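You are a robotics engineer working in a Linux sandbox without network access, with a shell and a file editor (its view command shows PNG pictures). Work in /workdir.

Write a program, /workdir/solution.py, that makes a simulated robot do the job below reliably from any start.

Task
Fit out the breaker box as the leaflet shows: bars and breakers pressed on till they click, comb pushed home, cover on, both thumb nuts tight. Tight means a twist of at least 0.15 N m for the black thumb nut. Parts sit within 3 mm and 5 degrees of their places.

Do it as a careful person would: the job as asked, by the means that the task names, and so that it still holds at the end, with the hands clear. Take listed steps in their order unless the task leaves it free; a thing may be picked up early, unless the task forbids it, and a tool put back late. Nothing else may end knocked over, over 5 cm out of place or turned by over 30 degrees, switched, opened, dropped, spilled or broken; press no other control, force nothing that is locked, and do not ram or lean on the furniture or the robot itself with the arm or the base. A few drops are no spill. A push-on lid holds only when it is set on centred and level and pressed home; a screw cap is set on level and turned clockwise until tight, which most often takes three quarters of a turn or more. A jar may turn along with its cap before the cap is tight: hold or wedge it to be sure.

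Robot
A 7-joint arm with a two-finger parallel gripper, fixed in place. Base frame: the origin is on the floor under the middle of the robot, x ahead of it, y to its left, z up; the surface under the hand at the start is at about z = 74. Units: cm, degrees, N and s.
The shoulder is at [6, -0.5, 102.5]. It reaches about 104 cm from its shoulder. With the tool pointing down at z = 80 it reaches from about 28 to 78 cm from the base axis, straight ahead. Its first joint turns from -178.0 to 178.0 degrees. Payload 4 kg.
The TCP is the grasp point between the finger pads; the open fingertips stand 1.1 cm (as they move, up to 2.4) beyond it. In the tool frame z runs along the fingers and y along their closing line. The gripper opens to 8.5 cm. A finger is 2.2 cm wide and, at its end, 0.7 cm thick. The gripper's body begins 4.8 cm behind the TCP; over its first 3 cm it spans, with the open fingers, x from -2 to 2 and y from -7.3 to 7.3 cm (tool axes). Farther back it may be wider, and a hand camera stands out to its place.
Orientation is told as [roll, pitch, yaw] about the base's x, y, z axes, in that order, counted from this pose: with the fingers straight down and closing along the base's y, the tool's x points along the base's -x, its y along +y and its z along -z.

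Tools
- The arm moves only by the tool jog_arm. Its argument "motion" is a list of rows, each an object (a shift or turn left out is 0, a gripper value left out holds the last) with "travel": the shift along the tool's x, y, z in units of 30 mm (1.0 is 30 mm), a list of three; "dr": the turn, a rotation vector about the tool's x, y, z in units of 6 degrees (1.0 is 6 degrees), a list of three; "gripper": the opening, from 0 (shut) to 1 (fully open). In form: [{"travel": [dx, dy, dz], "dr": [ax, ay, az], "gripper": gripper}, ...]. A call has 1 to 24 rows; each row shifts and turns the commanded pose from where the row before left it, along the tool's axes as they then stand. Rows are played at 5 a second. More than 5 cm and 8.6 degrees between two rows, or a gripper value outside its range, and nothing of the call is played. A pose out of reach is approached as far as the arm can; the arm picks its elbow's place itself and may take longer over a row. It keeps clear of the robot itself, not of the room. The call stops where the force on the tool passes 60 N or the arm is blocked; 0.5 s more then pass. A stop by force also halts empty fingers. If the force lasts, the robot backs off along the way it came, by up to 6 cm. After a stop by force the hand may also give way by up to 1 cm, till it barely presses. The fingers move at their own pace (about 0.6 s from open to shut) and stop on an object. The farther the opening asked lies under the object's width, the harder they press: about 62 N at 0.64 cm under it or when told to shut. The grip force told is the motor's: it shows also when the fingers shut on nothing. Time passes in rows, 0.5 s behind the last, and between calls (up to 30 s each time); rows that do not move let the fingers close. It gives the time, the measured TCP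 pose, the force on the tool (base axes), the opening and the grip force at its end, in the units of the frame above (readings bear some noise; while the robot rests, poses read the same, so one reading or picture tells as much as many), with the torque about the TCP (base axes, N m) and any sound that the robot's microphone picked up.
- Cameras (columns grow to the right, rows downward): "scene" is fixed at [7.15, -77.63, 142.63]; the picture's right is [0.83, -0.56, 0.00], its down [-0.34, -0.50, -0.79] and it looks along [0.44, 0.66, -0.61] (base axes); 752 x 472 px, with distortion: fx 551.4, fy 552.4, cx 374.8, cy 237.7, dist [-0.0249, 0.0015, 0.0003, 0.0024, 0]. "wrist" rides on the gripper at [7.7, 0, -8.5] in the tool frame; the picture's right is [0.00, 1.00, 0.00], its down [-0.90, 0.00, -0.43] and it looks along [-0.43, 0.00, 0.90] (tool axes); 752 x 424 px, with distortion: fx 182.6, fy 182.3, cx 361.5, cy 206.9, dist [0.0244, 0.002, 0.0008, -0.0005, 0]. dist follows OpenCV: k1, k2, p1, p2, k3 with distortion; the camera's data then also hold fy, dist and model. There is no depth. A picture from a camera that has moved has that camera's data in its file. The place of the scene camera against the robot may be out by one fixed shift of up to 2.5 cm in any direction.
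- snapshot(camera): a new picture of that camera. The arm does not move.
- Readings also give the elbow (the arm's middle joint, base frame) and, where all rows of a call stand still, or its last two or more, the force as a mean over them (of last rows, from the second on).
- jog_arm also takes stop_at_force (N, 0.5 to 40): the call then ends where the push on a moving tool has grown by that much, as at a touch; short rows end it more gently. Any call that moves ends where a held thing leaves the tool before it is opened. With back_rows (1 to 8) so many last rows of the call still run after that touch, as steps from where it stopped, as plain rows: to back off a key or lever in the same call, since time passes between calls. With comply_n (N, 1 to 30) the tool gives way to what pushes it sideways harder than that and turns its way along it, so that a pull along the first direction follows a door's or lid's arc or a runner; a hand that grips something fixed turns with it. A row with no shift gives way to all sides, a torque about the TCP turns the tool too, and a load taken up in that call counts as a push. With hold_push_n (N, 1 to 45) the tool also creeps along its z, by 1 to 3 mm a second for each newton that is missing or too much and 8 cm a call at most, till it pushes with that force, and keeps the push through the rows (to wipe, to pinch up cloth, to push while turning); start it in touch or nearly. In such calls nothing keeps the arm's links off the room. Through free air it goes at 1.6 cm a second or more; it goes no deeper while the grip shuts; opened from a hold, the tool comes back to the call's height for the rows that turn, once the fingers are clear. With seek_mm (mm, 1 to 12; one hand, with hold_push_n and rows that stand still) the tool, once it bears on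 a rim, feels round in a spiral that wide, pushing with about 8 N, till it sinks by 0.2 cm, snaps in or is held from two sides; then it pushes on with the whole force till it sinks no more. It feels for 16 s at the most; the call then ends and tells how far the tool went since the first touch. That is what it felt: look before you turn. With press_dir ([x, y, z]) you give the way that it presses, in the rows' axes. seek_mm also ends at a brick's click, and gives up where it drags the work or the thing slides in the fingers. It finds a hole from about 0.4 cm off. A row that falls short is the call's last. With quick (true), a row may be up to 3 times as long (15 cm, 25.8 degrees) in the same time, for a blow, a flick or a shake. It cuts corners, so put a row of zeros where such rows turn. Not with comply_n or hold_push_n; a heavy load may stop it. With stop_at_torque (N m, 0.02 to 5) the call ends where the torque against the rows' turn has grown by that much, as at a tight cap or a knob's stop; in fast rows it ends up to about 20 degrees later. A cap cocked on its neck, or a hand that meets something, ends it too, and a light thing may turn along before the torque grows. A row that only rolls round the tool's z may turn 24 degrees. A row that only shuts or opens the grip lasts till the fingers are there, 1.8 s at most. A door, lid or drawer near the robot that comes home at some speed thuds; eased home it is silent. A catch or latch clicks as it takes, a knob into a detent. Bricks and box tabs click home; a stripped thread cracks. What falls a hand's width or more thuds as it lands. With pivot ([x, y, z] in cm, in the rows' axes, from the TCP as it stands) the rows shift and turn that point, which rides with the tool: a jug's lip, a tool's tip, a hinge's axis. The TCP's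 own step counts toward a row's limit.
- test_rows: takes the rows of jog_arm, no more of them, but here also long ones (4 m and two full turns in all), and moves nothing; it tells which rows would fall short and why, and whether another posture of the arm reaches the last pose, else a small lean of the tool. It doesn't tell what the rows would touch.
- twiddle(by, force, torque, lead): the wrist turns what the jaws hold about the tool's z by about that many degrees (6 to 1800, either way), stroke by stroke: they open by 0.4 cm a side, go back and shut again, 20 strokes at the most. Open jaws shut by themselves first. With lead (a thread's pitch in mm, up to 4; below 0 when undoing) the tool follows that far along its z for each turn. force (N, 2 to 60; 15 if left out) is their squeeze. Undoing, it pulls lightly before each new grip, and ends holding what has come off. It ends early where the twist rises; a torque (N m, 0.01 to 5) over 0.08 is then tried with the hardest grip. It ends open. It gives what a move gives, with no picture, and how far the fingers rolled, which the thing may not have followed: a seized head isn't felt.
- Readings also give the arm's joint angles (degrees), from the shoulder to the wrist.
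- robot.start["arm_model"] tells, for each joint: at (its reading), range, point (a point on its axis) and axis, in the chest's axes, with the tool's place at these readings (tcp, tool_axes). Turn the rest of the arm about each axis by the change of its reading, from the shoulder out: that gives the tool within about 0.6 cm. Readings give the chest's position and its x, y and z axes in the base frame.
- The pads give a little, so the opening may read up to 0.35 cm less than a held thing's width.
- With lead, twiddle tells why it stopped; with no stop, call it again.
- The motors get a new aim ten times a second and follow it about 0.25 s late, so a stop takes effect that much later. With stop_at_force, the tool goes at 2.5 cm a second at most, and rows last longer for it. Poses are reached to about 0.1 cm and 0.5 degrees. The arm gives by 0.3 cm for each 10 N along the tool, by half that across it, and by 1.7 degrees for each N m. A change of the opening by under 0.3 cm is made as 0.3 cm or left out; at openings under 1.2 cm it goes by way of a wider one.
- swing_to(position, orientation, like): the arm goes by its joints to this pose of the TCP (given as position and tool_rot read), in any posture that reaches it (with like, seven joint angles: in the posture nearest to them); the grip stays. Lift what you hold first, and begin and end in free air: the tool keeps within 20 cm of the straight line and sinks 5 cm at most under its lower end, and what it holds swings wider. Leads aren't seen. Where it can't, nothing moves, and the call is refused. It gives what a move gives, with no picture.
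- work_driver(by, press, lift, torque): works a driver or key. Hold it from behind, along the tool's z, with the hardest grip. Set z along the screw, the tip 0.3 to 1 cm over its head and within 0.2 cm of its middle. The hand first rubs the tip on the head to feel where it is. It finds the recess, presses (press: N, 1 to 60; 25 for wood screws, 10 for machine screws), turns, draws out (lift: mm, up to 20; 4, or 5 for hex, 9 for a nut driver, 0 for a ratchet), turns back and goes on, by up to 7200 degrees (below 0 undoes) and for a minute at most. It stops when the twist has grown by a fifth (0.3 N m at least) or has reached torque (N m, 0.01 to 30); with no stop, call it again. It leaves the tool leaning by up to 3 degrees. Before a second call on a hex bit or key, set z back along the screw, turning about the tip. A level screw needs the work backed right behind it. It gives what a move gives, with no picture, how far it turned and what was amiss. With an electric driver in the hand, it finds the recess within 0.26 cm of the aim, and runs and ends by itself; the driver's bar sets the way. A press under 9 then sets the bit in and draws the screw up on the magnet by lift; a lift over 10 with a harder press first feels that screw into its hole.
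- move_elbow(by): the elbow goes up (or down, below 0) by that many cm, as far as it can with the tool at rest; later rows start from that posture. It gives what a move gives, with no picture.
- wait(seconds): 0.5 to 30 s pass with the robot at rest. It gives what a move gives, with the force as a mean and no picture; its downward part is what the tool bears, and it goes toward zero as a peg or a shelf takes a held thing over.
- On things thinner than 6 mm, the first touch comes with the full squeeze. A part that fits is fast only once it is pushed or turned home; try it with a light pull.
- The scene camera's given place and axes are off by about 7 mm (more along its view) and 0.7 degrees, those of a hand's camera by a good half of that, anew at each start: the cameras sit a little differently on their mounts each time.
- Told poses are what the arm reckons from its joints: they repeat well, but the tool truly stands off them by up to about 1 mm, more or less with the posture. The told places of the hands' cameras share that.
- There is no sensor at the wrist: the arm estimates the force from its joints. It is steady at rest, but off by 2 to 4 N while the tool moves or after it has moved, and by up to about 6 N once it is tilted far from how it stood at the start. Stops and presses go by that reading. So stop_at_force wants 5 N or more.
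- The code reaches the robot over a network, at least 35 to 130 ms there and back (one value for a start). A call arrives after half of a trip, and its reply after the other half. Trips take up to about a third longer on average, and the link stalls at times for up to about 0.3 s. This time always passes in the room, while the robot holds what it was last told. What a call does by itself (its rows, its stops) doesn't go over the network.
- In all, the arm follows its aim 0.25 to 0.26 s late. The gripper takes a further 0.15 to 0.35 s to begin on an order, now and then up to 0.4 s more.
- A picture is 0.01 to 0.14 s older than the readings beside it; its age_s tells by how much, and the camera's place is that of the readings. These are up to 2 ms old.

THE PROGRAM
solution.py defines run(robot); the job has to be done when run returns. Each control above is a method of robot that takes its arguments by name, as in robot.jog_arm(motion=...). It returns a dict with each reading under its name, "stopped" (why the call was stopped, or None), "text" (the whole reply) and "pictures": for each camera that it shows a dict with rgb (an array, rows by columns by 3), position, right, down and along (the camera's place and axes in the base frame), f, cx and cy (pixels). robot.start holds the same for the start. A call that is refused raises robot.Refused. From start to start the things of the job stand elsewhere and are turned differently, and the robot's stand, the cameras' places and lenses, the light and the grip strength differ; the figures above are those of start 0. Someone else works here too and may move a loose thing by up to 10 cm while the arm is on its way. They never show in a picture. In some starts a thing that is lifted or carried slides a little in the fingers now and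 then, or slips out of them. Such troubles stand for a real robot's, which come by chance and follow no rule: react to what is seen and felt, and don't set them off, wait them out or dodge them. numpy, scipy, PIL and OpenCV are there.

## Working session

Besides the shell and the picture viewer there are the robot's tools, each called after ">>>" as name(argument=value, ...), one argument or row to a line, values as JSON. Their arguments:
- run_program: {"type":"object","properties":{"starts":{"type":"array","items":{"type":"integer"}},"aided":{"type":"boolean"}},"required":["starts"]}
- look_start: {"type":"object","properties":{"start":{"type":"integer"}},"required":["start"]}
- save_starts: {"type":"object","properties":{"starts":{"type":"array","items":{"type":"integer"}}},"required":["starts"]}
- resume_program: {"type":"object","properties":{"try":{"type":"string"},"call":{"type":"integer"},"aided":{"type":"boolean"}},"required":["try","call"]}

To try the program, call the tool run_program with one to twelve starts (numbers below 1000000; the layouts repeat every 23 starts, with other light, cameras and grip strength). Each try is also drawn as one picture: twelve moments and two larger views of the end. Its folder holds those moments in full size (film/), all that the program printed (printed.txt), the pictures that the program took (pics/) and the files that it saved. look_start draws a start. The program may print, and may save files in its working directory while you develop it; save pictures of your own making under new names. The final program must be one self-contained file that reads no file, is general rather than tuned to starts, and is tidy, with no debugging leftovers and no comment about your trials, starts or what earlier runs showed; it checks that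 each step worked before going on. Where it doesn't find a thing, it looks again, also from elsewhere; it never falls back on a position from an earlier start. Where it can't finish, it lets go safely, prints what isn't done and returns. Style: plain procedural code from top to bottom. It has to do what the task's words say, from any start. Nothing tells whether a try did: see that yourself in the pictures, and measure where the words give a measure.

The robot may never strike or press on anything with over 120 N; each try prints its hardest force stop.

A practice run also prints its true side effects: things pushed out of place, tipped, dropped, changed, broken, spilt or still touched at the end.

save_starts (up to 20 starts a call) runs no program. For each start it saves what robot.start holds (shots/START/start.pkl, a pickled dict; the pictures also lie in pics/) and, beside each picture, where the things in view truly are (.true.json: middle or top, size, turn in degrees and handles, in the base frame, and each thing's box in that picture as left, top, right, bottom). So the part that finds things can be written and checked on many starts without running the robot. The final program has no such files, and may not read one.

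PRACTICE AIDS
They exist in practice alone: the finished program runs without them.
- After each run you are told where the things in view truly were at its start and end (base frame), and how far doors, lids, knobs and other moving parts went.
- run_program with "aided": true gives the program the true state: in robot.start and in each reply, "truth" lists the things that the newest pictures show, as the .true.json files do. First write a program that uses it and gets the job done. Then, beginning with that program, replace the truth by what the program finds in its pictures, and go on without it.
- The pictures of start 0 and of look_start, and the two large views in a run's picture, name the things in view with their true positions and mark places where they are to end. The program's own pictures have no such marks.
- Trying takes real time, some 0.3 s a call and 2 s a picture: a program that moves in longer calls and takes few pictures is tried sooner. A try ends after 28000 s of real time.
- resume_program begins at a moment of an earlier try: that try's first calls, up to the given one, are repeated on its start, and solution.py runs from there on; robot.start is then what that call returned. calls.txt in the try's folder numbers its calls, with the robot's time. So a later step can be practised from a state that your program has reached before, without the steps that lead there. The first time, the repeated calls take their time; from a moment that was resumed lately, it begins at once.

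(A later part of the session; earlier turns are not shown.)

>>> run_program(
  starts=[0,1,3,5,6,7,13,14,16,19,20,21],
  aided=true,
)

```text
start 0: the program ran to its end; ended at 1002 s after 528 calls; force stops 0; side effects: none; picture: runs/024_start0/film.png
truly, at the start (base frame, cm): breaker box base middle [57.6, -17.8, 77.8], turned -94.0 degrees; orange comb busbar middle [49.7, 29.7, 74.8], turned -12.0 degrees; breaker box cover middle [58.5, -45.0, 76.7], turned -90.0 degrees; red main switch middle [62.0, 2.4, 77.5], turned -86.0 degrees; earth leakage unit middle [61.7, 9.8, 77.5], turned -82.0 degrees; white breaker middle [49.8, 12.1, 77.5], turned -96.0 degrees; grey breaker middle [54.5, -3.2, 77.5], turned -84.0 degrees; grey breaker middle [51.7, 22.1, 77.5], turned -92.0 degrees; black breaker middle [50.9, 5.8, 77.5], turned -90.0 degrees; blue neutral bar middle [62.5, 33.3, 74.7], turned 179.0 degrees; green earth bar middle [60.8, 22.9, 74.7], turned -112.0 degrees; black thumb nut middle [45.4, -26.1, 74.7], turned 73.0 degrees; black thumb nut middle [47.2, -33.2, 74.7], turned 113.0 degrees; leaflet middle [77.6, 31.0, 87.3], turned 90.0 degrees
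truly, at the end (base frame, cm): breaker box base middle [57.6, -17.8, 77.8], turned -94.0 degrees; orange comb busbar middle [53.3, -19.3, 76.8], turned -94.0 degrees; breaker box cover middle [58.5, -45.0, 76.7], turned -90.0 degrees; red main switch middle [58.0, -12.2, 78.3], turned -94.0 degrees; earth leakage unit middle [57.7, -15.9, 78.3], turned -94.0 degrees; white breaker middle [57.6, -18.7, 78.3], turned -94.0 degrees; grey breaker middle [57.3, -22.2, 78.3], turned -94.0 degrees; grey breaker middle [57.4, -20.5, 78.3], turned -94.0 degrees; black breaker middle [57.2, -24.0, 78.4], turned -94.0 degrees; blue neutral bar middle [64.1, -13.7, 76.3], turned -94.0 degrees; green earth bar middle [63.6, -21.7, 76.3], turned -94.0 degrees; black thumb nut middle [45.4, -26.1, 74.7], turned 73.0 degrees; black thumb nut middle [47.2, -33.2, 74.7], turned 113.0 degrees; leaflet middle [77.6, 31.0, 87.3], turned 90.0 degrees
Trying again: the comb did not reach its shelf
Trying again: the comb did not reach its shelf
Trying again: the comb did not reach its shelf
Stopped: not found: comb
Not done: comb, cover, first nut, second nut

start 1: the program ran to its end; ended at 141 s after 91 calls; force stops 0; side effects: none; picture: runs/024_start1/film.png
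truly, at the start (base frame, cm): breaker box base middle [68.5, -9.0, 77.8], turned -90.0 degrees; orange comb busbar middle [75.0, 29.0, 74.8], turned -93.0 degrees; breaker box cover middle [65.2, -45.8, 76.7], turned 100.0 degrees; red main switch middle [71.9, 8.6, 77.5], turned -94.0 degrees; earth leakage unit middle [73.5, 15.0, 77.5], turned -90.0 degrees; white breaker middle [60.7, 17.4, 77.5], turned -93.0 degrees; grey breaker middle [60.2, 7.7, 77.5], turned -80.0 degrees; grey breaker middle [63.0, 23.8, 77.5], turned -118.0 degrees; black breaker middle [62.2, 12.7, 77.5], turned -89.0 degrees; blue neutral bar middle [56.3, -1.4, 74.7], turned 68.0 degrees; green earth bar middle [68.6, 36.5, 74.7], turned -147.0 degrees; black thumb nut middle [56.0, -11.3, 74.7], turned 175.0 degrees; black thumb nut middle [67.5, -24.9, 74.7], turned 18.0 degrees
truly, at the end (base frame, cm): breaker box base middle [68.5, -9.0, 77.8], turned -90.0 degrees; orange comb busbar middle [75.0, 29.0, 74.8], turned -93.0 degrees; breaker box cover middle [65.2, -45.8, 76.7], turned 100.0 degrees; red main switch middle [71.9, 8.6, 77.5], turned -94.0 degrees; earth leakage unit middle [73.5, 15.0, 77.5], turned -90.0 degrees; white breaker middle [60.7, 17.4, 77.5], turned -93.0 degrees; grey breaker middle [60.2, 7.7, 77.5], turned -80.0 degrees; grey breaker middle [63.0, 23.8, 77.5], turned -118.0 degrees; black breaker middle [62.2, 12.7, 77.5], turned -89.0 degrees; blue neutral bar middle [56.3, -1.4, 74.7], turned 68.0 degrees; green earth bar middle [68.6, 36.5, 74.7], turned -147.0 degrees; black thumb nut middle [56.0, -11.3, 74.7], turned 175.0 degrees; black thumb nut middle [67.5, -24.9, 74.7], turned 18.0 degrees; leaflet middle [87.6, 36.0, 87.3], turned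 90.0 degrees
Stopped: not found: second grey breaker
Not done: blue bar, green bar, main switch, earth leakage unit, white breaker, first grey breaker, second grey breaker, black breaker, comb, cover, first nut, second nut

start 3: the program ran to its end; ended at 2155 s after 853 calls; force stops 0; side effects: none; picture: runs/024_start3/film.png
truly, at the start (base frame, cm): breaker box base middle [62.6, -10.0, 77.8], turned -91.0 degrees; orange comb busbar middle [67.4, 39.4, 74.8], turned -106.0 degrees; breaker box cover middle [62.1, -42.1, 76.7], turned -92.0 degrees; red main switch middle [67.5, 9.4, 77.5], turned -76.0 degrees; earth leakage unit middle [67.7, 22.9, 75.8], turned -117.0 degrees; white breaker middle [55.8, 19.9, 77.5], turned -90.0 degrees; grey breaker middle [56.9, 6.2, 77.5], turned -77.0 degrees; grey breaker middle [54.1, 27.7, 77.5], turned -88.0 degrees; black breaker middle [55.5, 11.9, 77.5], turned -100.0 degrees; blue neutral bar middle [60.1, 35.3, 74.7], turned 81.0 degrees; green earth bar middle [57.2, 43.9, 74.7], turned 98.0 degrees; black thumb nut middle [50.6, -5.3, 74.7], turned 37.0 degrees; black thumb nut middle [67.9, -27.8, 74.7], turned -87.0 degrees
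truly, at the end (base frame, cm): breaker box base middle [62.6, -10.0, 77.8], turned -91.0 degrees; orange comb busbar middle [51.7, -14.1, 74.8], turned -90.0 degrees; breaker box cover middle [62.1, -42.1, 76.7], turned -92.0 degrees; red main switch middle [62.7, -4.5, 78.3], turned -91.0 degrees; earth leakage unit middle [62.6, -8.2, 78.3], turned -91.0 degrees; white breaker middle [62.6, -10.8, 78.3], turned -91.0 degrees; grey breaker middle [62.5, -14.4, 78.3], turned -91.0 degrees; grey breaker middle [62.6, -12.6, 78.3], turned -91.0 degrees; black breaker middle [62.5, -16.5, 78.3], turned -91.0 degrees; blue neutral bar middle [68.9, -5.6, 76.3], turned -91.0 degrees; green earth bar middle [68.7, -13.6, 76.3], turned -91.0 degrees; black thumb nut middle [50.6, -5.3, 74.7], turned 37.0 degrees; black thumb nut middle [67.9, -27.8, 74.7], turned -87.0 degrees; leaflet middle [82.4, -9.0, 87.3], turned -90.0 degrees
Trying again: the comb did not reach its shelf
Trying again: the comb did not reach its shelf
Trying again: the comb did not reach its shelf
Trying again: the comb did not reach its shelf
Trying again: the comb did not reach its shelf
Trying again: the comb did not reach its shelf
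Trying again: the comb did not reach its shelf
Trying again: the comb did not reach its shelf
Trying again: the comb did not reach its shelf
Trying again: the comb did not reach its shelf
Trying again: the comb did not reach its shelf
Trying again: the comb did not reach its shelf
Trying again: the comb did not reach its shelf
Trying again: the comb did not reach its shelf
Trying again: the comb did not reach its shelf
Trying again: the comb did not reach its shelf
Stopped: too many setbacks with the comb
Not done: comb, cover, first nut, second nut

start 5: the program ran to its end; ended at 808 s after 464 calls; force stops 0; side effects: none; picture: runs/024_start5/film.png
truly, at the start (base frame, cm): breaker box base middle [63.5, 6.0, 77.8], turned -90.0 degrees; orange comb busbar middle [67.4, 50.5, 74.8], turned -93.0 degrees; breaker box cover middle [59.4, -19.4, 76.7], turned -90.0 degrees; red main switch middle [65.0, 24.0, 75.8], turned 165.0 degrees; earth leakage unit middle [67.1, 32.4, 75.8], turned 60.0 degrees; white breaker middle [56.7, 33.7, 77.5], turned -73.0 degrees; grey breaker middle [56.7, 20.6, 77.5], turned -102.0 degrees; grey breaker middle [64.6, 40.6, 77.5], turned -67.0 degrees; black breaker middle [56.8, 26.3, 77.5], turned -83.0 degrees; blue neutral bar middle [55.2, 41.8, 74.7], turned 60.0 degrees; green earth bar middle [59.5, 52.6, 74.7], turned -60.0 degrees; black thumb nut middle [52.1, 4.7, 74.7], turned 166.0 degrees; black thumb nut middle [51.8, 14.1, 74.7], turned 3.0 degrees
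truly, at the end (base frame, cm): breaker box base middle [63.5, 6.0, 77.8], turned -90.0 degrees; orange comb busbar middle [67.1, 44.3, 75.0], turned -95.0 degrees; breaker box cover middle [59.4, -19.4, 76.7], turned -90.0 degrees; red main switch middle [63.5, 11.6, 78.3], turned -90.0 degrees; earth leakage unit middle [63.5, 7.9, 78.3], turned -90.0 degrees; white breaker middle [63.5, 5.1, 78.3], turned -90.0 degrees; grey breaker middle [63.5, 3.3, 78.3], turned -90.0 degrees; grey breaker middle [63.5, 1.4, 78.3], turned -90.0 degrees; black breaker middle [63.5, -0.5, 78.3], turned -90.0 degrees; blue neutral bar middle [69.7, 10.5, 76.3], turned -90.0 degrees; green earth bar middle [69.7, 2.5, 76.3], turned -90.0 degrees; black thumb nut middle [52.1, 4.7, 74.7], turned 166.0 degrees; black thumb nut middle [51.8, 14.1, 74.7], turned 3.0 degrees; leaflet middle [82.6, 51.0, 87.3], turned 90.0 degrees
Trying again: the fingers missed the comb
Trying again: the fingers missed the comb
Trying again: the fingers missed the comb
Stopped: no way to take the comb
Not done: comb, cover, first nut, second nut

start 6: the program ran to its end; ended at 1719 s after 761 calls; force stops 0; side effects: none; picture: runs/024_start6/film.png
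truly, at the start (base frame, cm): breaker box base middle [56.8, 0.0, 77.8], turned -87.0 degrees; orange comb busbar middle [62.7, 33.4, 74.8], turned -85.0 degrees; breaker box cover middle [58.5, -30.0, 76.7], turned -90.0 degrees; red main switch middle [62.9, 17.9, 77.5], turned -100.0 degrees; earth leakage unit middle [62.5, 23.9, 77.5], turned -89.0 degrees; white breaker middle [49.2, 29.7, 77.5], turned -87.0 degrees; grey breaker middle [51.1, 18.4, 77.5], turned -80.0 degrees; grey breaker middle [53.6, 36.3, 77.5], turned -102.0 degrees; black breaker middle [52.0, 22.5, 77.5], turned -90.0 degrees; blue neutral bar middle [45.9, 24.4, 74.7], turned -91.0 degrees; green earth bar middle [49.5, 43.2, 74.7], turned 30.0 degrees; black thumb nut middle [44.9, -7.2, 74.7], turned -18.0 degrees; black thumb nut middle [47.0, -20.7, 74.7], turned 28.0 degrees; leaflet middle [78.1, 0.4, 87.3], turned -89.0 degrees
truly, at the end (base frame, cm): breaker box base middle [56.8, 0.0, 77.8], turned -87.0 degrees; orange comb busbar middle [56.5, 14.6, 74.8], turned 180.0 degrees; breaker box cover middle [58.5, -30.0, 76.7], turned -90.0 degrees; red main switch middle [56.5, 5.5, 78.3], turned -87.0 degrees; earth leakage unit middle [56.7, 1.8, 78.3], turned -87.0 degrees; white breaker middle [56.8, -0.9, 78.3], turned -87.0 degrees; grey breaker middle [57.0, -4.5, 78.3], turned -87.0 degrees; grey breaker middle [56.9, -2.7, 78.3], turned -87.0 degrees; black breaker middle [57.2, -6.2, 78.4], turned -87.0 degrees; blue neutral bar middle [62.8, 4.8, 76.3], turned -87.0 degrees; green earth bar middle [63.2, -3.2, 76.3], turned -87.0 degrees; black thumb nut middle [44.9, -7.2, 74.7], turned -18.0 degrees; black thumb nut middle [47.0, -20.7, 74.7], turned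 28.0 degrees; leaflet middle [78.1, 0.4, 87.3], turned -89.0 degrees; leaflet middle [77.6, 46.0, 87.3], turned 90.0 degrees
Trying again: the comb did not reach its shelf
Trying again: the comb did not reach its shelf
Trying again: the comb did not reach its shelf
Trying again: the comb did not reach its shelf
Trying again: the comb did not reach its shelf
Trying again: the comb did not reach its shelf
Trying again: the comb did not reach its shelf
Trying again: the comb did not reach its shelf
Trying again: the comb did not reach its shelf
Trying again: the comb did not reach its shelf
Trying again: the comb did not reach its shelf
Trying again: the comb did not reach its shelf
Trying again: the comb did not reach its shelf
Trying again: the comb did not reach its shelf
Trying again: the comb did not reach its shelf
Trying again: the comb did not reach its shelf
Stopped: too many setbacks with the comb
Not done: comb, cover, first nut, second nut

start 7: the program ran to its end; ended at 785 s after 457 calls; force stops 0; side effects: none; picture: runs/024_start7/film.png
truly, at the start (base frame, cm): breaker box base middle [60.5, 0.9, 77.8], turned 81.0 degrees; orange comb busbar middle [67.7, 34.4, 74.8], turned -97.0 degrees; breaker box cover middle [63.5, -30.0, 76.7], turned -90.0 degrees; red main switch middle [68.4, 18.1, 77.5], turned -87.0 degrees; earth leakage unit middle [68.5, 25.0, 77.5], turned -90.0 degrees; white breaker middle [55.0, 28.3, 77.5], turned -83.0 degrees; grey breaker middle [57.1, 18.1, 77.5], turned -75.0 degrees; grey breaker middle [59.3, 33.9, 77.5], turned -71.0 degrees; black breaker middle [55.8, 23.7, 77.5], turned -81.0 degrees; blue neutral bar middle [62.0, 50.6, 74.7], turned 114.0 degrees; green earth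 bar middle [61.0, 41.3, 74.7], turned 167.0 degrees; black thumb nut middle [51.2, -14.8, 74.7], turned -114.0 degrees; black thumb nut middle [68.2, -15.6, 74.7], turned -85.0 degrees; leaflet middle [82.4, 1.0, 87.3], turned -90.0 degrees
truly, at the end (base frame, cm): breaker box base middle [60.5, 0.9, 77.8], turned 81.0 degrees; orange comb busbar middle [65.0, 1.8, 76.8], turned 81.0 degrees; breaker box cover middle [63.5, -30.0, 76.7], turned -90.0 degrees; red main switch middle [59.6, -4.6, 78.3], turned 81.0 degrees; earth leakage unit middle [60.2, -0.9, 78.3], turned 81.0 degrees; white breaker middle [60.6, 1.7, 78.3], turned 81.0 degrees; grey breaker middle [61.2, 5.4, 78.3], turned 81.0 degrees; grey breaker middle [60.9, 3.6, 78.3], turned 81.0 degrees; black breaker middle [61.5, 7.3, 78.3], turned 81.0 degrees; blue neutral bar middle [53.7, -2.6, 76.3], turned 81.0 degrees; green earth bar middle [54.9, 5.3, 76.3], turned 81.0 degrees; black thumb nut middle [51.2, -14.8, 74.7], turned -114.0 degrees; black thumb nut middle [68.2, -15.6, 74.7], turned -85.0 degrees; leaflet middle [82.6, -44.0, 87.3], turned 90.0 degrees
Stopped: not found: comb
Not done: comb, cover, first nut, second nut

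start 13: the program ran to its end; ended at 384 s after 220 calls; force stops 0; side effects: none; picture: runs/024_start13/film.png
truly, at the start (base frame, cm): breaker box base middle [63.5, -4.0, 77.8], turned -90.0 degrees; orange comb busbar middle [67.9, 42.7, 74.8], turned -113.0 degrees; breaker box cover middle [60.4, -36.3, 76.7], turned -87.0 degrees; red main switch middle [66.8, 10.9, 77.5], turned -92.0 degrees; earth leakage unit middle [67.7, 21.3, 75.8], turned -18.0 degrees; white breaker middle [55.2, 22.1, 77.5], turned -85.0 degrees; grey breaker middle [56.6, 11.9, 77.5], turned -70.0 degrees; grey breaker middle [62.7, 29.4, 77.5], turned -84.0 degrees; black breaker middle [57.1, 18.3, 77.5], turned -87.0 degrees; blue neutral bar middle [53.9, 27.0, 74.7], turned 174.0 degrees; green earth bar middle [53.0, 43.8, 74.7], turned 125.0 degrees; black thumb nut middle [68.0, -21.1, 74.7], turned -96.0 degrees; black thumb nut middle [51.2, -3.5, 74.7], turned -52.0 degrees; leaflet middle [82.4, -4.0, 87.3], turned -90.0 degrees
truly, at the end (base frame, cm): breaker box base middle [63.5, -4.0, 77.8], turned -90.0 degrees; orange comb busbar middle [67.9, 42.7, 74.8], turned -113.0 degrees; breaker box cover middle [60.4, -36.3, 76.7], turned -87.0 degrees; red main switch middle [63.5, 1.5, 78.3], turned -90.0 degrees; earth leakage unit middle [67.7, 21.3, 75.8], turned -18.0 degrees; white breaker middle [55.2, 21.2, 77.5], turned -93.0 degrees; grey breaker middle [56.6, 11.9, 77.5], turned -70.0 degrees; grey breaker middle [62.9, 29.5, 77.5], turned -83.0 degrees; black breaker middle [57.1, 18.3, 77.5], turned -87.0 degrees; blue neutral bar middle [69.7, 0.5, 76.3], turned -90.0 degrees; green earth bar middle [69.7, -7.5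, 76.3], turned -90.0 degrees; black thumb nut middle [68.0, -21.1, 74.7], turned -96.0 degrees; black thumb nut middle [51.2, -3.5, 74.7], turned -52.0 degrees; leaflet middle [82.4, -4.0, 87.3], turned -90.0 degrees
Trying again: it slipped out of the fingers
Stopped: no way to take the earth leakage unit
Not done: earth leakage unit, white breaker, first grey breaker, second grey breaker, black breaker, comb, cover, first nut, second nut

start 14: the program ran to its end; ended at 1410 s after 623 calls; force stops 0; side effects: none; picture: runs/024_start14/film.png
truly, at the start (base frame, cm): breaker box base middle [68.5, -4.0, 77.8], turned -90.0 degrees; orange comb busbar middle [72.2, 30.1, 74.8], turned 84.0 degrees; breaker box cover middle [68.5, -35.0, 76.7], turned -90.0 degrees; red main switch middle [72.0, 15.1, 77.5], turned -97.0 degrees; earth leakage unit middle [68.6, 45.8, 75.8], turned 179.0 degrees; white breaker middle [64.0, 23.8, 77.5], turned -78.0 degrees; grey breaker middle [62.2, 13.5, 77.5], turned -94.0 degrees; grey breaker middle [62.0, 28.5, 77.5], turned -90.0 degrees; black breaker middle [61.0, 18.0, 77.5], turned -88.0 degrees; blue neutral bar middle [56.6, 5.0, 74.7], turned 37.0 degrees; green earth bar middle [65.7, 34.6, 74.7], turned -52.0 degrees; black thumb nut middle [56.8, -31.5, 74.7], turned -109.0 degrees; black thumb nut middle [56.3, -16.1, 74.7], turned -35.0 degrees
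truly, at the end (base frame, cm): breaker box base middle [68.5, -4.0, 77.8], turned -90.0 degrees; orange comb busbar middle [64.3, -5.9, 76.8], turned -90.0 degrees; breaker box cover middle [68.5, -35.0, 76.7], turned -90.0 degrees; red main switch middle [68.5, 1.5, 78.3], turned -90.0 degrees; earth leakage unit middle [68.5, -2.2, 78.3], turned -90.0 degrees; white breaker middle [68.5, -4.8, 78.3], turned -90.0 degrees; grey breaker middle [68.5, -8.4, 78.3], turned -90.0 degrees; grey breaker middle [68.5, -6.6, 78.3], turned -90.0 degrees; black breaker middle [68.5, -10.5, 78.3], turned -90.0 degrees; blue neutral bar middle [74.7, 0.5, 76.3], turned -90.0 degrees; green earth bar middle [74.7, -7.5, 76.3], turned -90.0 degrees; black thumb nut middle [56.8, -31.5, 74.7], turned -109.0 degrees; black thumb nut middle [56.3, -16.1, 74.7], turned -35.0 degrees; leaflet middle [87.6, 41.0, 87.3], turned 90.0 degrees
Trying again: the place for the blue bar was not free
Trying again: the comb did not reach its shelf
Trying again: the comb did not reach its shelf
Trying again: the comb did not reach its shelf
Trying again: the comb did not reach its shelf
Trying again: the comb did not reach its shelf
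Stopped: not found: comb
Not done: comb, cover, first nut, second nut

start 16: the program ran to its end; ended at 865 s after 450 calls; force stops 0; side effects: none; picture: runs/024_start16/film.png
truly, at the start (base frame, cm): breaker box base middle [68.5, -9.0, 77.8], turned -90.0 degrees; orange comb busbar middle [71.9, 28.5, 74.8], turned 104.0 degrees; breaker box cover middle [66.3, -40.4, 76.7], turned -78.0 degrees; red main switch middle [71.6, 11.5, 77.5], turned -92.0 degrees; earth leakage unit middle [63.1, 36.0, 75.8], turned -149.0 degrees; white breaker middle [66.3, 19.2, 77.5], turned -89.0 degrees; grey breaker middle [67.4, 5.7, 77.5], turned -90.0 degrees; grey breaker middle [62.0, 23.5, 77.5], turned -90.0 degrees; black breaker middle [60.1, 9.8, 77.5], turned -96.0 degrees; blue neutral bar middle [67.6, 41.4, 74.7], turned 16.0 degrees; green earth bar middle [57.9, 17.4, 74.7], turned -97.0 degrees; black thumb nut middle [61.3, -24.4, 74.7], turned 116.0 degrees; black thumb nut middle [71.4, -23.5, 74.7], turned 124.0 degrees; leaflet middle [87.4, -9.0, 87.3], turned -90.0 degrees
truly, at the end (base frame, cm): breaker box base middle [67.7, -9.0, 77.8], turned -90.0 degrees; orange comb busbar middle [63.4, -10.7, 76.8], turned -90.0 degrees; breaker box cover middle [66.3, -40.4, 76.7], turned -78.0 degrees; red main switch middle [67.7, -3.5, 78.3], turned -90.0 degrees; earth leakage unit middle [67.7, -7.2, 78.3], turned -90.0 degrees; white breaker middle [67.7, -9.9, 78.3], turned -90.0 degrees; grey breaker middle [67.7, -13.5, 78.3], turned -90.0 degrees; grey breaker middle [67.7, -11.7, 78.3], turned -90.0 degrees; black breaker middle [67.7, -15.2, 78.4], turned -90.0 degrees; blue neutral bar middle [73.9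, -4.5, 76.3], turned -90.0 degrees; green earth bar middle [73.9, -12.5, 76.3], turned -89.0 degrees; black thumb nut middle [61.3, -24.4, 74.7], turned 116.0 degrees; leaflet middle [87.6, 36.0, 87.3], turned 90.0 degrees
Stopped: not found: comb
Not done: comb, cover, first nut, second nut

start 19: the program ran to its end; ended at 1718 s after 726 calls; force stops 0; side effects: none; picture: runs/024_start19/film.png
truly, at the start (base frame, cm): breaker box base middle [54.4, -9.5, 77.8], turned 95.0 degrees; orange comb busbar middle [64.1, 28.3, 74.8], turned -86.0 degrees; breaker box cover middle [55.4, -42.7, 76.7], turned -82.0 degrees; red main switch middle [62.5, 7.2, 77.5], turned -77.0 degrees; earth leakage unit middle [62.0, 13.8, 77.5], turned -86.0 degrees; white breaker middle [52.1, 17.6, 77.5], turned -90.0 degrees; grey breaker middle [49.5, 8.8, 77.5], turned -87.0 degrees; grey breaker middle [55.9, 23.3, 77.5], turned -90.0 degrees; black breaker middle [51.9, 13.8, 77.5], turned -88.0 degrees; blue neutral bar middle [48.1, 25.6, 74.7], turned -88.0 degrees; green earth bar middle [58.7, 36.4, 74.7], turned -103.0 degrees; black thumb nut middle [50.4, -27.7, 74.7], turned -81.0 degrees; black thumb nut middle [63.5, -24.6, 74.7], turned -145.0 degrees
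truly, at the end (base frame, cm): breaker box base middle [54.2, -9.5, 77.8], turned 95.0 degrees; orange comb busbar middle [60.8, 5.4, 74.8], turned 165.0 degrees; breaker box cover middle [55.4, -42.7, 76.7], turned -82.0 degrees; red main switch middle [54.7, -15.0, 78.3], turned 95.0 degrees; earth leakage unit middle [54.3, -11.3, 78.3], turned 95.0 degrees; white breaker middle [54.1, -8.7, 78.3], turned 95.0 degrees; grey breaker middle [53.7, -5.2, 78.3], turned 95.0 degrees; grey breaker middle [53.9, -6.9, 78.3], turned 95.0 degrees; black breaker middle [53.6, -3.3, 78.4], turned 94.0 degrees; blue neutral bar middle [48.4, -14.6, 76.3], turned -85.0 degrees; green earth bar middle [47.7, -6.6, 76.3], turned 95.0 degrees; black thumb nut middle [50.4, -27.7, 74.7], turned -81.0 degrees; black thumb nut middle [63.5, -24.6, 74.7], turned -145.0 degrees; leaflet middle [78.6, -8.1, 87.3], turned -89.0 degrees; leaflet middle [77.6, 36.0, 87.3], turned 90.0 degrees; clear front pane middle [102.0, 6.7, 82.5], turned 180.0 degrees
Trying again: the comb did not reach its shelf
Trying again: the comb did not reach its shelf
Trying again: the comb did not reach its shelf
Trying again: the comb did not reach its shelf
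Trying again: the comb did not reach its shelf
Trying again: the comb did not reach its shelf
Trying again: the comb did not reach its shelf
Trying again: the comb did not reach its shelf
Trying again: the comb did not reach its shelf
Trying again: the comb did not reach its shelf
Trying again: the comb did not reach its shelf
Trying again: the comb did not reach its shelf
Trying again: the comb did not reach its shelf
Trying again: the comb did not reach its shelf
Trying again: the comb did not reach its shelf
Trying again: the place for the comb was not free
Stopped: too many setbacks with the comb
Not done: comb, cover, first nut, second nut

start 20: the program ran to its end; ended at 867 s after 503 calls; force stops 0; side effects: none; picture: runs/024_start20/film.png
truly, at the start (base frame, cm): breaker box base middle [73.5, -14.0, 77.8], turned -90.0 degrees; orange comb busbar middle [65.5, 25.0, 74.8], turned 7.0 degrees; breaker box cover middle [70.8, -47.4, 76.7], turned 95.0 degrees; red main switch middle [77.0, 2.4, 77.5], turned -93.0 degrees; earth leakage unit middle [77.0, 11.2, 77.5], turned -116.0 degrees; white breaker middle [66.0, 12.9, 77.5], turned -101.0 degrees; grey breaker middle [66.8, 2.0, 77.5], turned -95.0 degrees; grey breaker middle [64.9, 18.1, 77.5], turned -75.0 degrees; black breaker middle [65.1, 6.2, 77.5], turned -95.0 degrees; blue neutral bar middle [66.6, 32.7, 74.7], turned 100.0 degrees; green earth bar middle [74.2, 21.7, 74.7], turned 95.0 degrees; black thumb nut middle [69.6, -29.6, 74.7], turned 101.0 degrees; black thumb nut middle [62.1, -27.9, 74.7], turned 97.0 degrees
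truly, at the end (base frame, cm): breaker box base middle [66.0, -13.8, 77.8], turned -90.0 degrees; orange comb busbar middle [61.8, -15.6, 76.8], turned -90.0 degrees; breaker box cover middle [70.8, -47.4, 76.7], turned 95.0 degrees; red main switch middle [66.0, -8.2, 78.3], turned -90.0 degrees; earth leakage unit middle [66.0, -11.9, 78.3], turned -90.0 degrees; white breaker middle [66.0, -14.7, 78.3], turned -90.0 degrees; grey breaker middle [66.0, -18.4, 78.3], turned -90.0 degrees; grey breaker middle [66.0, -16.4, 78.3], turned -90.0 degrees; black breaker middle [66.0, -20.2, 78.3], turned -90.0 degrees; blue neutral bar middle [72.2, -9.3, 76.3], turned -90.0 degrees; green earth bar middle [72.2, -17.3, 76.3], turned -90.0 degrees; black thumb nut middle [69.6, -29.6, 74.7], turned 101.0 degrees; black thumb nut middle [62.1, -27.9, 74.7], turned 97.0 degrees; leaflet middle [92.6, 31.0, 87.3], turned 90.0 degrees
Trying again: it slipped out of the fingers
Stopped: not found: comb
Not done: comb, cover, first nut, second nut

start 21: the program ran to its end; ended at 1120 s after 537 calls; force stops 0; side effects: none; picture: runs/024_start21/film.png
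truly, at the start (base frame, cm): breaker box base middle [68.5, 6.0, 77.8], turned -90.0 degrees; orange comb busbar middle [73.5, 43.9, 74.8], turned -89.0 degrees; breaker box cover middle [65.9, -25.8, 76.7], turned -91.0 degrees; red main switch middle [71.9, 24.3, 77.5], turned -87.0 degrees; earth leakage unit middle [71.9, 29.8, 77.5], turned -93.0 degrees; white breaker middle [61.9, 33.1, 77.5], turned -81.0 degrees; grey breaker middle [60.9, 22.8, 77.5], turned -85.0 degrees; grey breaker middle [64.8, 40.4, 77.5], turned -69.0 degrees; black breaker middle [61.5, 27.7, 77.5], turned -98.0 degrees; blue neutral bar middle [57.0, 49.0, 74.7], turned -108.0 degrees; green earth bar middle [73.1, 55.8, 74.7], turned 1.0 degrees; black thumb nut middle [57.0, -11.1, 74.7], turned 159.0 degrees; black thumb nut middle [56.5, 9.5, 74.7], turned -142.0 degrees
truly, at the end (base frame, cm): breaker box base middle [68.5, 6.0, 77.8], turned -90.0 degrees; orange comb busbar middle [64.3, 4.3, 76.8], turned -90.0 degrees; breaker box cover middle [65.9, -25.8, 76.7], turned -91.0 degrees; red main switch middle [68.5, 11.6, 78.3], turned -90.0 degrees; earth leakage unit middle [68.5, 7.9, 78.3], turned -90.0 degrees; white breaker middle [68.5, 5.2, 78.3], turned -90.0 degrees; grey breaker middle [68.5, 3.3, 78.4], turned -90.0 degrees; grey breaker middle [68.5, 1.5, 78.3], turned -90.0 degrees; black breaker middle [68.5, -0.5, 78.4], turned -89.0 degrees; blue neutral bar middle [74.7, 10.5, 76.3], turned -90.0 degrees; green earth bar middle [74.7, 2.5, 76.3], turned -90.0 degrees; black thumb nut middle [57.0, -11.1, 74.7], turned 159.0 degrees; black thumb nut middle [56.5, 9.5, 74.7], turned -142.0 degrees; leaflet middle [87.4, 6.0, 87.3], turned -90.0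 degrees
Trying again: the comb did not reach its shelf
Trying again: the comb did not reach its shelf
Trying again: the comb did not reach its shelf
Trying again: the comb did not reach its shelf
Trying again: the comb did not reach its shelf
Trying again: the comb did not reach its shelf
Trying again: the comb did not go home
Stopped: no way to take the comb
Not done: comb, cover, first nut, second nut
```

```bash
cd /workdir; ls; wc -l src/*.py; cat src/10_geom.py; cat src/70_work.py
```

```text
b1.py
b2.py
body.py
both.sh
build.py
c0.py
c1.py
c2.py
crop.py
dev_log.py
dev_survey.py
dv.py
ed.py
fake.py
g1.py
g2.py
g3.py
gfit.py
lk.py
m1.py
m2.py
m3.py
m4.py
m5.py
m6.py
mf.py
mont.py
o0.txt
o1.txt
pics
runs
shots
solution.py
src
start0
sv.py
t.py
t2.py
t3.py
tab.py
tp.py
v
vis0.py
xlib.py
z.py
   87 src/10_geom.py
  130 src/20_models.py
  181 src/30_vision.py
   73 src/32_fit.py
  155 src/34_find.py
  172 src/40_arm.py
  104 src/50_look.py
  173 src/60_plan.py
  294 src/70_work.py
 1369 total
"""Fits out the breaker box as its leaflet shows.

Lengths are in cm, angles in degrees; a pose is a 4 x 4 matrix. Things are found by fitting
models made of blocks and cylinders to the pictures of the hand camera.
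"""
import cv2
import numpy as np
from scipy.spatial.transform import Rotation

X, Y, Z = np.eye(3)
TABLE_Z = 74.0
TRAVEL_Z = TABLE_Z + 9.3                    # above everything that stands on the table
DOWN = np.diag([-1.0, 1.0, -1.0])           # the tool's axes at roll, pitch and yaw 0
CAMERA = np.array([7.7, 0.0, -8.5])         # the hand camera in the tool's frame
CELL = 0.3                                  # grid of the search for things
ON_TABLE = (3, 3, 0.003, 0.01, 0.01, 15)    # how far a fit may shift and turn a resting thing
FIRM_IN_HAND = (0.3, 0.1, 0.005, 0.2, 0.2, 0.3)     # the same, in the tool's axes, for a held thing
LOOSE_IN_HAND = (0.5, 0.1, 0.5, 1, 5, 1)            # and for one that has slid in the fingers

# The leaflet's steps: each part with its place in the frame of the box's base.
SEATS = {'blue bar': (-4.5, 6.2, 1.2), 'green bar': (3.5, 6.2, 1.2),
         'main switch': (-5.4, 0, 0.8), 'earth leakage unit': (-1.8, 0, 0.8), 'white breaker': (0.9, 0, 0.8),
         'first grey breaker': (2.7, 0, 0.8), 'second grey breaker': (4.5, 0, 0.8), 'black breaker': (6.3, 0, 0.8),
         'comb': (1.8, -4.6, 2.0), 'cover': (0, 0, 1.8), 'first nut': (-9.7, -6.4, 5.8), 'second nut': (9.7, 6.4, 5.8)}
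EASIEST_FIRST = ('base', 'cover', 'comb', 'main switch', 'earth leakage unit', 'blue bar', 'green bar', 'first nut',
                 'second nut', 'white breaker', 'black breaker', 'first grey breaker', 'second grey breaker')

world = {}                                  # the robot, its last readings and all that is known of the things


class Setback(Exception):
    """A step went wrong and may be tried again."""


class Stuck(Exception):
    """The job can't go on."""


# ---------------------------------------------------------------- poses

def turn(axis, degrees):
    return Rotation.from_rotvec(np.radians(degrees) * np.asarray(axis, float)).as_matrix()


def frame(position=(0, 0, 0), rotation=np.eye(3)):
    pose = np.eye(4)
    pose[:3, :3], pose[:3, 3] = rotation, position
    return pose


def inverse(pose):
    return frame(-pose[:3, :3].T @ pose[:3, 3], pose[:3, :3].T)


def apply(pose, points):
    return np.asarray(points, float) @ pose[:3, :3].T + pose[:3, 3]


def shifted(pose, by):
    return frame(pose[:3, 3] + by, pose[:3, :3])


def nudge(six):
    """The pose of a shift and a rotation vector in degrees."""
    return frame(six[:3], Rotation.from_rotvec(six[3:], degrees=True).as_matrix())


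def twist(rotation):
    return Rotation.from_matrix(rotation).as_rotvec(degrees=True)


def apart(a, b):
    """Distance and angle between two poses."""
    return np.linalg.norm(a[:3, 3] - b[:3, 3]), np.linalg.norm(twist(a[:3, :3].T @ b[:3, :3]))


def heading(vector):
    return np.degrees(np.arctan2(vector[..., 1], vector[..., 0]))


def wrap(degrees):
    return (degrees + 180) % 360 - 180


def unit(vectors):
    return vectors / np.maximum(np.linalg.norm(vectors, axis=-1, keepdims=True), 1e-9)



# ---------------------------------------------------------------- taking and setting down

def grip(step):
    """Looks at a thing from close by and grips it as planned; False if the plan no longer suits its place."""
    name, poses = step['name'], world['poses']
    planned, opening = poses[name], min(step['width'] + 1.2, 8.5)
    tool = planned @ step['pick']
    lean = unit(np.cross(-Z, tool[:3, 2])) * min(tilt_of(tool), 20)
    outlook = tool_pose(tool[:3, 3], roll_of(tool), lean)
    set_fingers(opening)
    travel(in_the_clear(outlook @ frame((tool[2, 3] - TRAVEL_Z - 2) * Z), bulk()))
    if not look(name) or np.any(np.array(apart(planned, poses[name])) > (0.6, 6)):
        return False
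    tool = poses[name] @ step['pick']
    travel(above(tool, bulk()))
    short = lower(tool)
    if short < 0.3:
        set_fingers(0)
        if abs(world['width'] - step['width']) < 0.4:
            sunk = step['tool'][:3, :3].T @ poses[name][2, :3] * (world['tcp'][2, 3] - tool[2, 3])
            world.update({'held': name, 'held width': world['width'], 'in hand': inverse(step['tool'] @ frame(sunk * [1, 0, 1]))})
            return True
    if name == 'cover' and world['width'] < 0.5:
        poses[name] = poses[name] @ frame(rotation=turn(Z, 180))
    else:
        world['lost'].append(name)
    set_fingers(opening)
    raise Setback('the fingers missed the ' + name)


def release(spare):
    set_fingers(min(world['held width'] + spare, 8.5))
    rise()


def put_down(place):
    name = world['held']
    travel(above(place @ inverse(world['in hand']), bulk()))
    if not look() or lower(shifted(place, -0.1 * Z) @ inverse(world['in hand']), 5) > 1.25:
        raise Setback('the place for the ' + name + ' was not free')
    release(1.2)
    world['poses'][name], world['doubts'][name] = place, 0


def put_aside():
    """Sets what the hand holds down on a free piece of the table."""
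    name, hold = world['held'], {'tool': inverse(world['in hand']), 'width': world['held width']}
    world['plans'] += 1
    maps = height_maps(name)
    places = free_places(name, RESTS[name], maps)
    tools = places @ hold['tool']
    costs = hold_costs(tools[:, None], [hold], maps, collision=50)[:, 0]
    costs += 0.05 * np.linalg.norm(tools[:, :2, 3] - world['tcp'][:2, 3], axis=1)
    for row in np.argsort(costs)[:15]:
        if np.isfinite(costs[row]) and within_reach(tools[row]):
            return put_down(places[row])
    raise Stuck('no room to set the ' + name + ' down')


def base_shift():
    """How far the base has to come toward the robot for the upright hand to reach all the seats."""
    points = apply(world['poses']['base'], [(x, y, 12) for x, y, _ in SEATS.values()])
    pulls = np.arange(0, 14, 0.25)
    spare = np.array([spare_reach(np.array([tool_pose(point - pull * X) for point in points])).min() for pull in pulls])
    return 0 if spare[0] > 1.3 else pulls[np.minimum(spare, 2).argmax()]


def pull_base(distance):
    """Slides the base toward the robot by its rail or, first, takes a thing out of its way."""
    poses = world['poses']
    for name in [name for name in poses if name != 'base']:
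        points = apply(poses[name], surface(MODELS[name], 1))[:, None] + np.linspace(0, distance + 0.4, 15)[:, None] * X
        if (np.abs(apply(inverse(poses['base']), points)[..., :2]) < (11.3, 8.3)).all(-1).any():
            step = plan(name, away_from='base')
            if not step:
                raise Stuck('the base is out of reach and the ' + name + ' is in its way')
            if grip(step):
                put_down(step['place'])
            return
    holds = grasps('base')
    tools = np.array([[shifted(poses['base'], -pull * X) @ hold['tool'] for hold in holds] for pull in (0, distance)])
    hold = holds[hold_costs(tools, holds, height_maps('base'), collision=50).sum(0).argmin()]
    if grip(dict(hold, name='base', pick=hold['tool'])):
        move([shifted(world['aim'], -distance * X)], stop_at_force=25)
        pose = poses['base']
        release(1.2)
        poses['base'] = resting('base', turn(Z, heading(pose[:3, 0])), *pose[:2, 3])


# ---------------------------------------------------------------- mounting

def seat_tool(seat, offset):
    """The tool's pose that has the held part at an offset, in the base's axes, from its seat."""
    return world['poses']['base'] @ shifted(seat, offset) @ inverse(world['in hand'])


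def line_up(seat, offset):
    """Brings the held part to an offset from its seat, looking at it and the base from above and from there."""
    for _ in range(4):
        travel(above(seat_tool(seat, offset), bulk()))
        if look('base'):
            move([above(seat_tool(seat, offset), bulk())])
            if lower(seat_tool(seat, offset)) > 0.4:
                raise Setback('something stands over the seat')
            if look('base'):
                move([seat_tool(seat, offset)])
                return
    raise Setback('the base keeps moving')


def rub(offsets):
    """Moves the tool by small offsets along the base's x and y and back, as it presses down lightly."""
    axes, start = world['poses']['base'][:3, :2], shifted(world['aim'], -0.25 * Z)
    move([start] + [shifted(start, axes @ offset) for offset in offsets] + [start], step=0.1)


def press_till_click():
    for goal in (18, 30, 40, 47, 52, 54):
        if 'snap' not in world['sounds'] and world['force'][2] < goal - 2:
            move([shifted(world['aim'], (world['force'][2] - goal) / 23 * Z)], step=0.25)
    move([shifted(world['aim'], max(world['force'][2] - 4, 0) / 23 * Z)], step=0.5)
    return 'snap' in world['sounds']


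def press_on(name, seat):
    """Presses a bar or a breaker on till it clicks. A breaker goes down clear of its neighbour and of the comb's shelf."""
    bar = 'bar' in name
    lead_in = np.array([0, 0, 1.5] if bar else [0.4, 0.15, 1.7])
    line_up(seat, lead_in)
    world['sounds'] = ''
    for miss in np.array([(0, 0, 0), (0.25, 0, 0), (-0.25, 0, 0)] if bar else [(0, 0, 0), (0.1, 0.12, 0), (0.1, -0.12, 0), (0.25, 0.2, 0)]):
        move([seat_tool(seat, lead_in + miss)], step=0.5)
        if bar or lower(seat_tool(seat, lead_in + miss - 0.85 * Z)) < 0.2:
            move([seat_tool(seat, miss + 0.75 * Z)], step=0.2)
            if lower(seat_tool(seat, miss - 0.4 * Z), 6) < 0.85:
                if bar:
                    rub([(0.15, 0), (-0.15, 0)])
                if press_till_click():
                    return release(0.7)
        move([shifted(world['aim'], Z)], step=0.5)
    raise Setback('the ' + name + ' did not click')


def push_comb(seat):
    """Sets the comb on its shelf and pushes it home with the fingers' sides or, for lack of room, a finger's back."""
    poses = world['poses']
    line_up(seat, (0, -1.65, 0.9))
    if lower(seat_tool(seat, (0, -1.65, -0.1)), 5) > 0.5:
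        raise Setback('the comb did not reach its shelf')
    release(0.7)
    poses['comb'] = poses['base'] @ shifted(seat, -1.65 * Y)
    holds = [{'width': width, 'face': face, 'tool': frame([1.8, -7.3 - face, 2.3 + fingertip(width)], turn(Z, yaw) @ DOWN)}
             for yaw, width, face in ((90, 4, 1.1), (270, 4, 1.1), (0, 0, 0.95), (180, 0, 0.95))]
    tools = np.array([[poses['base'] @ hold['tool'] for hold in holds]])
    hold = holds[(hold_costs(tools, holds, height_maps('comb'), collision=30)[0] + [0, 0, 12, 12]).argmin()]
    set_fingers(hold['width'])
    for force in (9, 14, 19):
        start = poses['base'] @ hold['tool']
        travel(above(start, bulk()))
        if lower(start) < 0.3:
            move([poses['base'] @ shifted(hold['tool'], 2.7 * Y)], step=0.2, stop_at_force=force)
            move([start], step=1)
        rise()
        if not look('base', 'comb'):
            break
        off = inverse(poses['base'] @ seat) @ poses['comb']
        if abs(off[0, 3]) < 0.25 and off[1, 3] > -0.15 and abs(heading(off[:3, 0])) < 2:
            return
    raise Setback('the comb did not go home')


def cover_height(x, y):
    """Touches the cover's top with the shut fingers; returns how far it is over its seat there."""
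    yaw = heading((inverse(world['poses']['base']) @ world['aim'] @ frame(rotation=DOWN))[:3, 0])
    tool = world['poses']['base'] @ frame([x, y, 5.5 + fingertip(0)], turn(Z, yaw) @ DOWN)
    travel(above(tool, bulk()))
    return lower(tool, 6) - 0.3


def set_cover(seat):
    """Lets the cover down over the breakers and studs, and rubs it home where it stands proud."""
    line_up(seat, (0, 0, 2.9))
    for x, y in ((0, 0), (0, -0.12), (0, 0.12), (0.2, 0), (-0.2, 0), (0.2, -0.2), (-0.2, -0.2), (0.2, 0.2), (-0.2, 0.2)):
        move([seat_tool(seat, (x, y, 2.5))], step=0.5)
        if lower(seat_tool(seat, (x, y, 0.45)), 6) < 0.3:
            break
        move([shifted(world['aim'], Z)], step=0.5)
    else:
        raise Setback('the cover did not go over the studs')
    release(0.4)
    world['poses']['cover'] = world['poses']['base'] @ seat
    set_fingers(0)
    for wide in (0.2, 0.3, 0.4):
        proud = False
        for y in (-5.5, 6.3):
            if cover_height(0, y) > 0.1:
                proud = True
                rub([(0, -wide), (wide, 0), (0, wide), (-wide, 0)])
            rise()
        if not proud:
            return
    print('The cover may stand a little proud.')


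def screw_on(name, seat):
    """Sets a thumb nut on its stud and turns it till it is tight."""
    line_up(seat, (0, 0, 2.3))
    for x, y in ((0, 0), (0.15, 0), (-0.15, 0), (0, 0.15), (0, -0.15), (0.2, 0.2), (-0.2, -0.2), (0.2, -0.2), (-0.2, 0.2)):
        move([seat_tool(seat, (x, y, 2.2))], step=0.5)
        if lower(seat_tool(seat, (x, y, 0.3)), 5) < 0.8:
            break
        move([shifted(world['aim'], 0.5 * Z)], step=0.5)
    else:
        raise Setback('the ' + name + ' did not go on its stud')
    world['held'] = None
    for _ in range(4):
        reply = world['robot'].twiddle(by=1080, lead=1, torque=0.3)
        take_readings(reply)
        world['aim'] = world['tcp']
        if 'torque asked for' in str(reply['stopped']):
            return release(1.2)
    raise Stuck('the ' + name + ' does not get tight')


def fit_part(name):
    """Takes a part, by way of the table where it must be turned or taken anew, and mounts it."""
    for _ in range(16):
        try:
            rise()
            search()
            if world['held']:
                put_aside()
            if base_shift() and len(SOLIDS['base']) == len(MODELS['base']):
                pull_base(base_shift())
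                continue
            step = plan_with_room(name)
            if not grip(step):
                continue
            if step['seat'] is None:
                put_down(step['place'])
                continue
            if name == 'comb':
                push_comb(step['seat'])
            elif name == 'cover':
                set_cover(step['seat'])
            elif 'nut' in name:
                screw_on(name, step['seat'])
            else:
                press_on(name, step['seat'])
            SOLIDS['base'] = np.vstack([SOLIDS['base'], MODELS[name] + np.r_[np.repeat(SEATS[name], 2), 0, 0]])
            del world['poses'][name]
            return
        except Setback as setback:
            print('Trying again:', setback)
    raise Stuck('too many setbacks with the ' + name)


def start_up(robot):
    SOLIDS.update(MODELS)
    joints = np.array(robot.start['arm_model']['point'] + [robot.start['arm_model']['tcp']])
    world.clear()
    world.update({'robot': robot, 'held': None, 'sounds': '', 'poses': {}, 'lost': [], 'doubts': {}, 'plans': 0,
                  'mount': np.eye(4), 'table colour': np.full(3, 130.0), 'front': 36, 'foot': 84, 'middle stand': 0,
                  'links': np.linalg.norm(np.diff(joints[1::2], axis=0), axis=1),
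                  'shoulder': np.array([joints[0, 0], 0, robot.start['chest position'][2] + joints[1, 2]])})
    take_readings(robot.start)
    world['aim'] = world['tcp']


def let_go():
    """Leaves the hand empty and clear of the things."""
    rise()
    if world['held']:
        put_aside()
    travel(in_the_clear(tool_pose(world['tcp'][:3, 3] * [1, 1, 0] + (TABLE_Z + 25) * Z), bulk()))


def run(robot):
    start_up(robot)
    to_do = list(SEATS)
    try:
        survey()
        while to_do:
            fit_part(to_do[0])
            del to_do[0]
    except (Stuck, Setback, robot.Refused) as reason:
        print('Stopped:', reason)
        print('Not done:', ', '.join(to_do))
    try:
        let_go()
    except (Stuck, Setback, robot.Refused) as reason:
        print('The hand is not clear:', reason)
```

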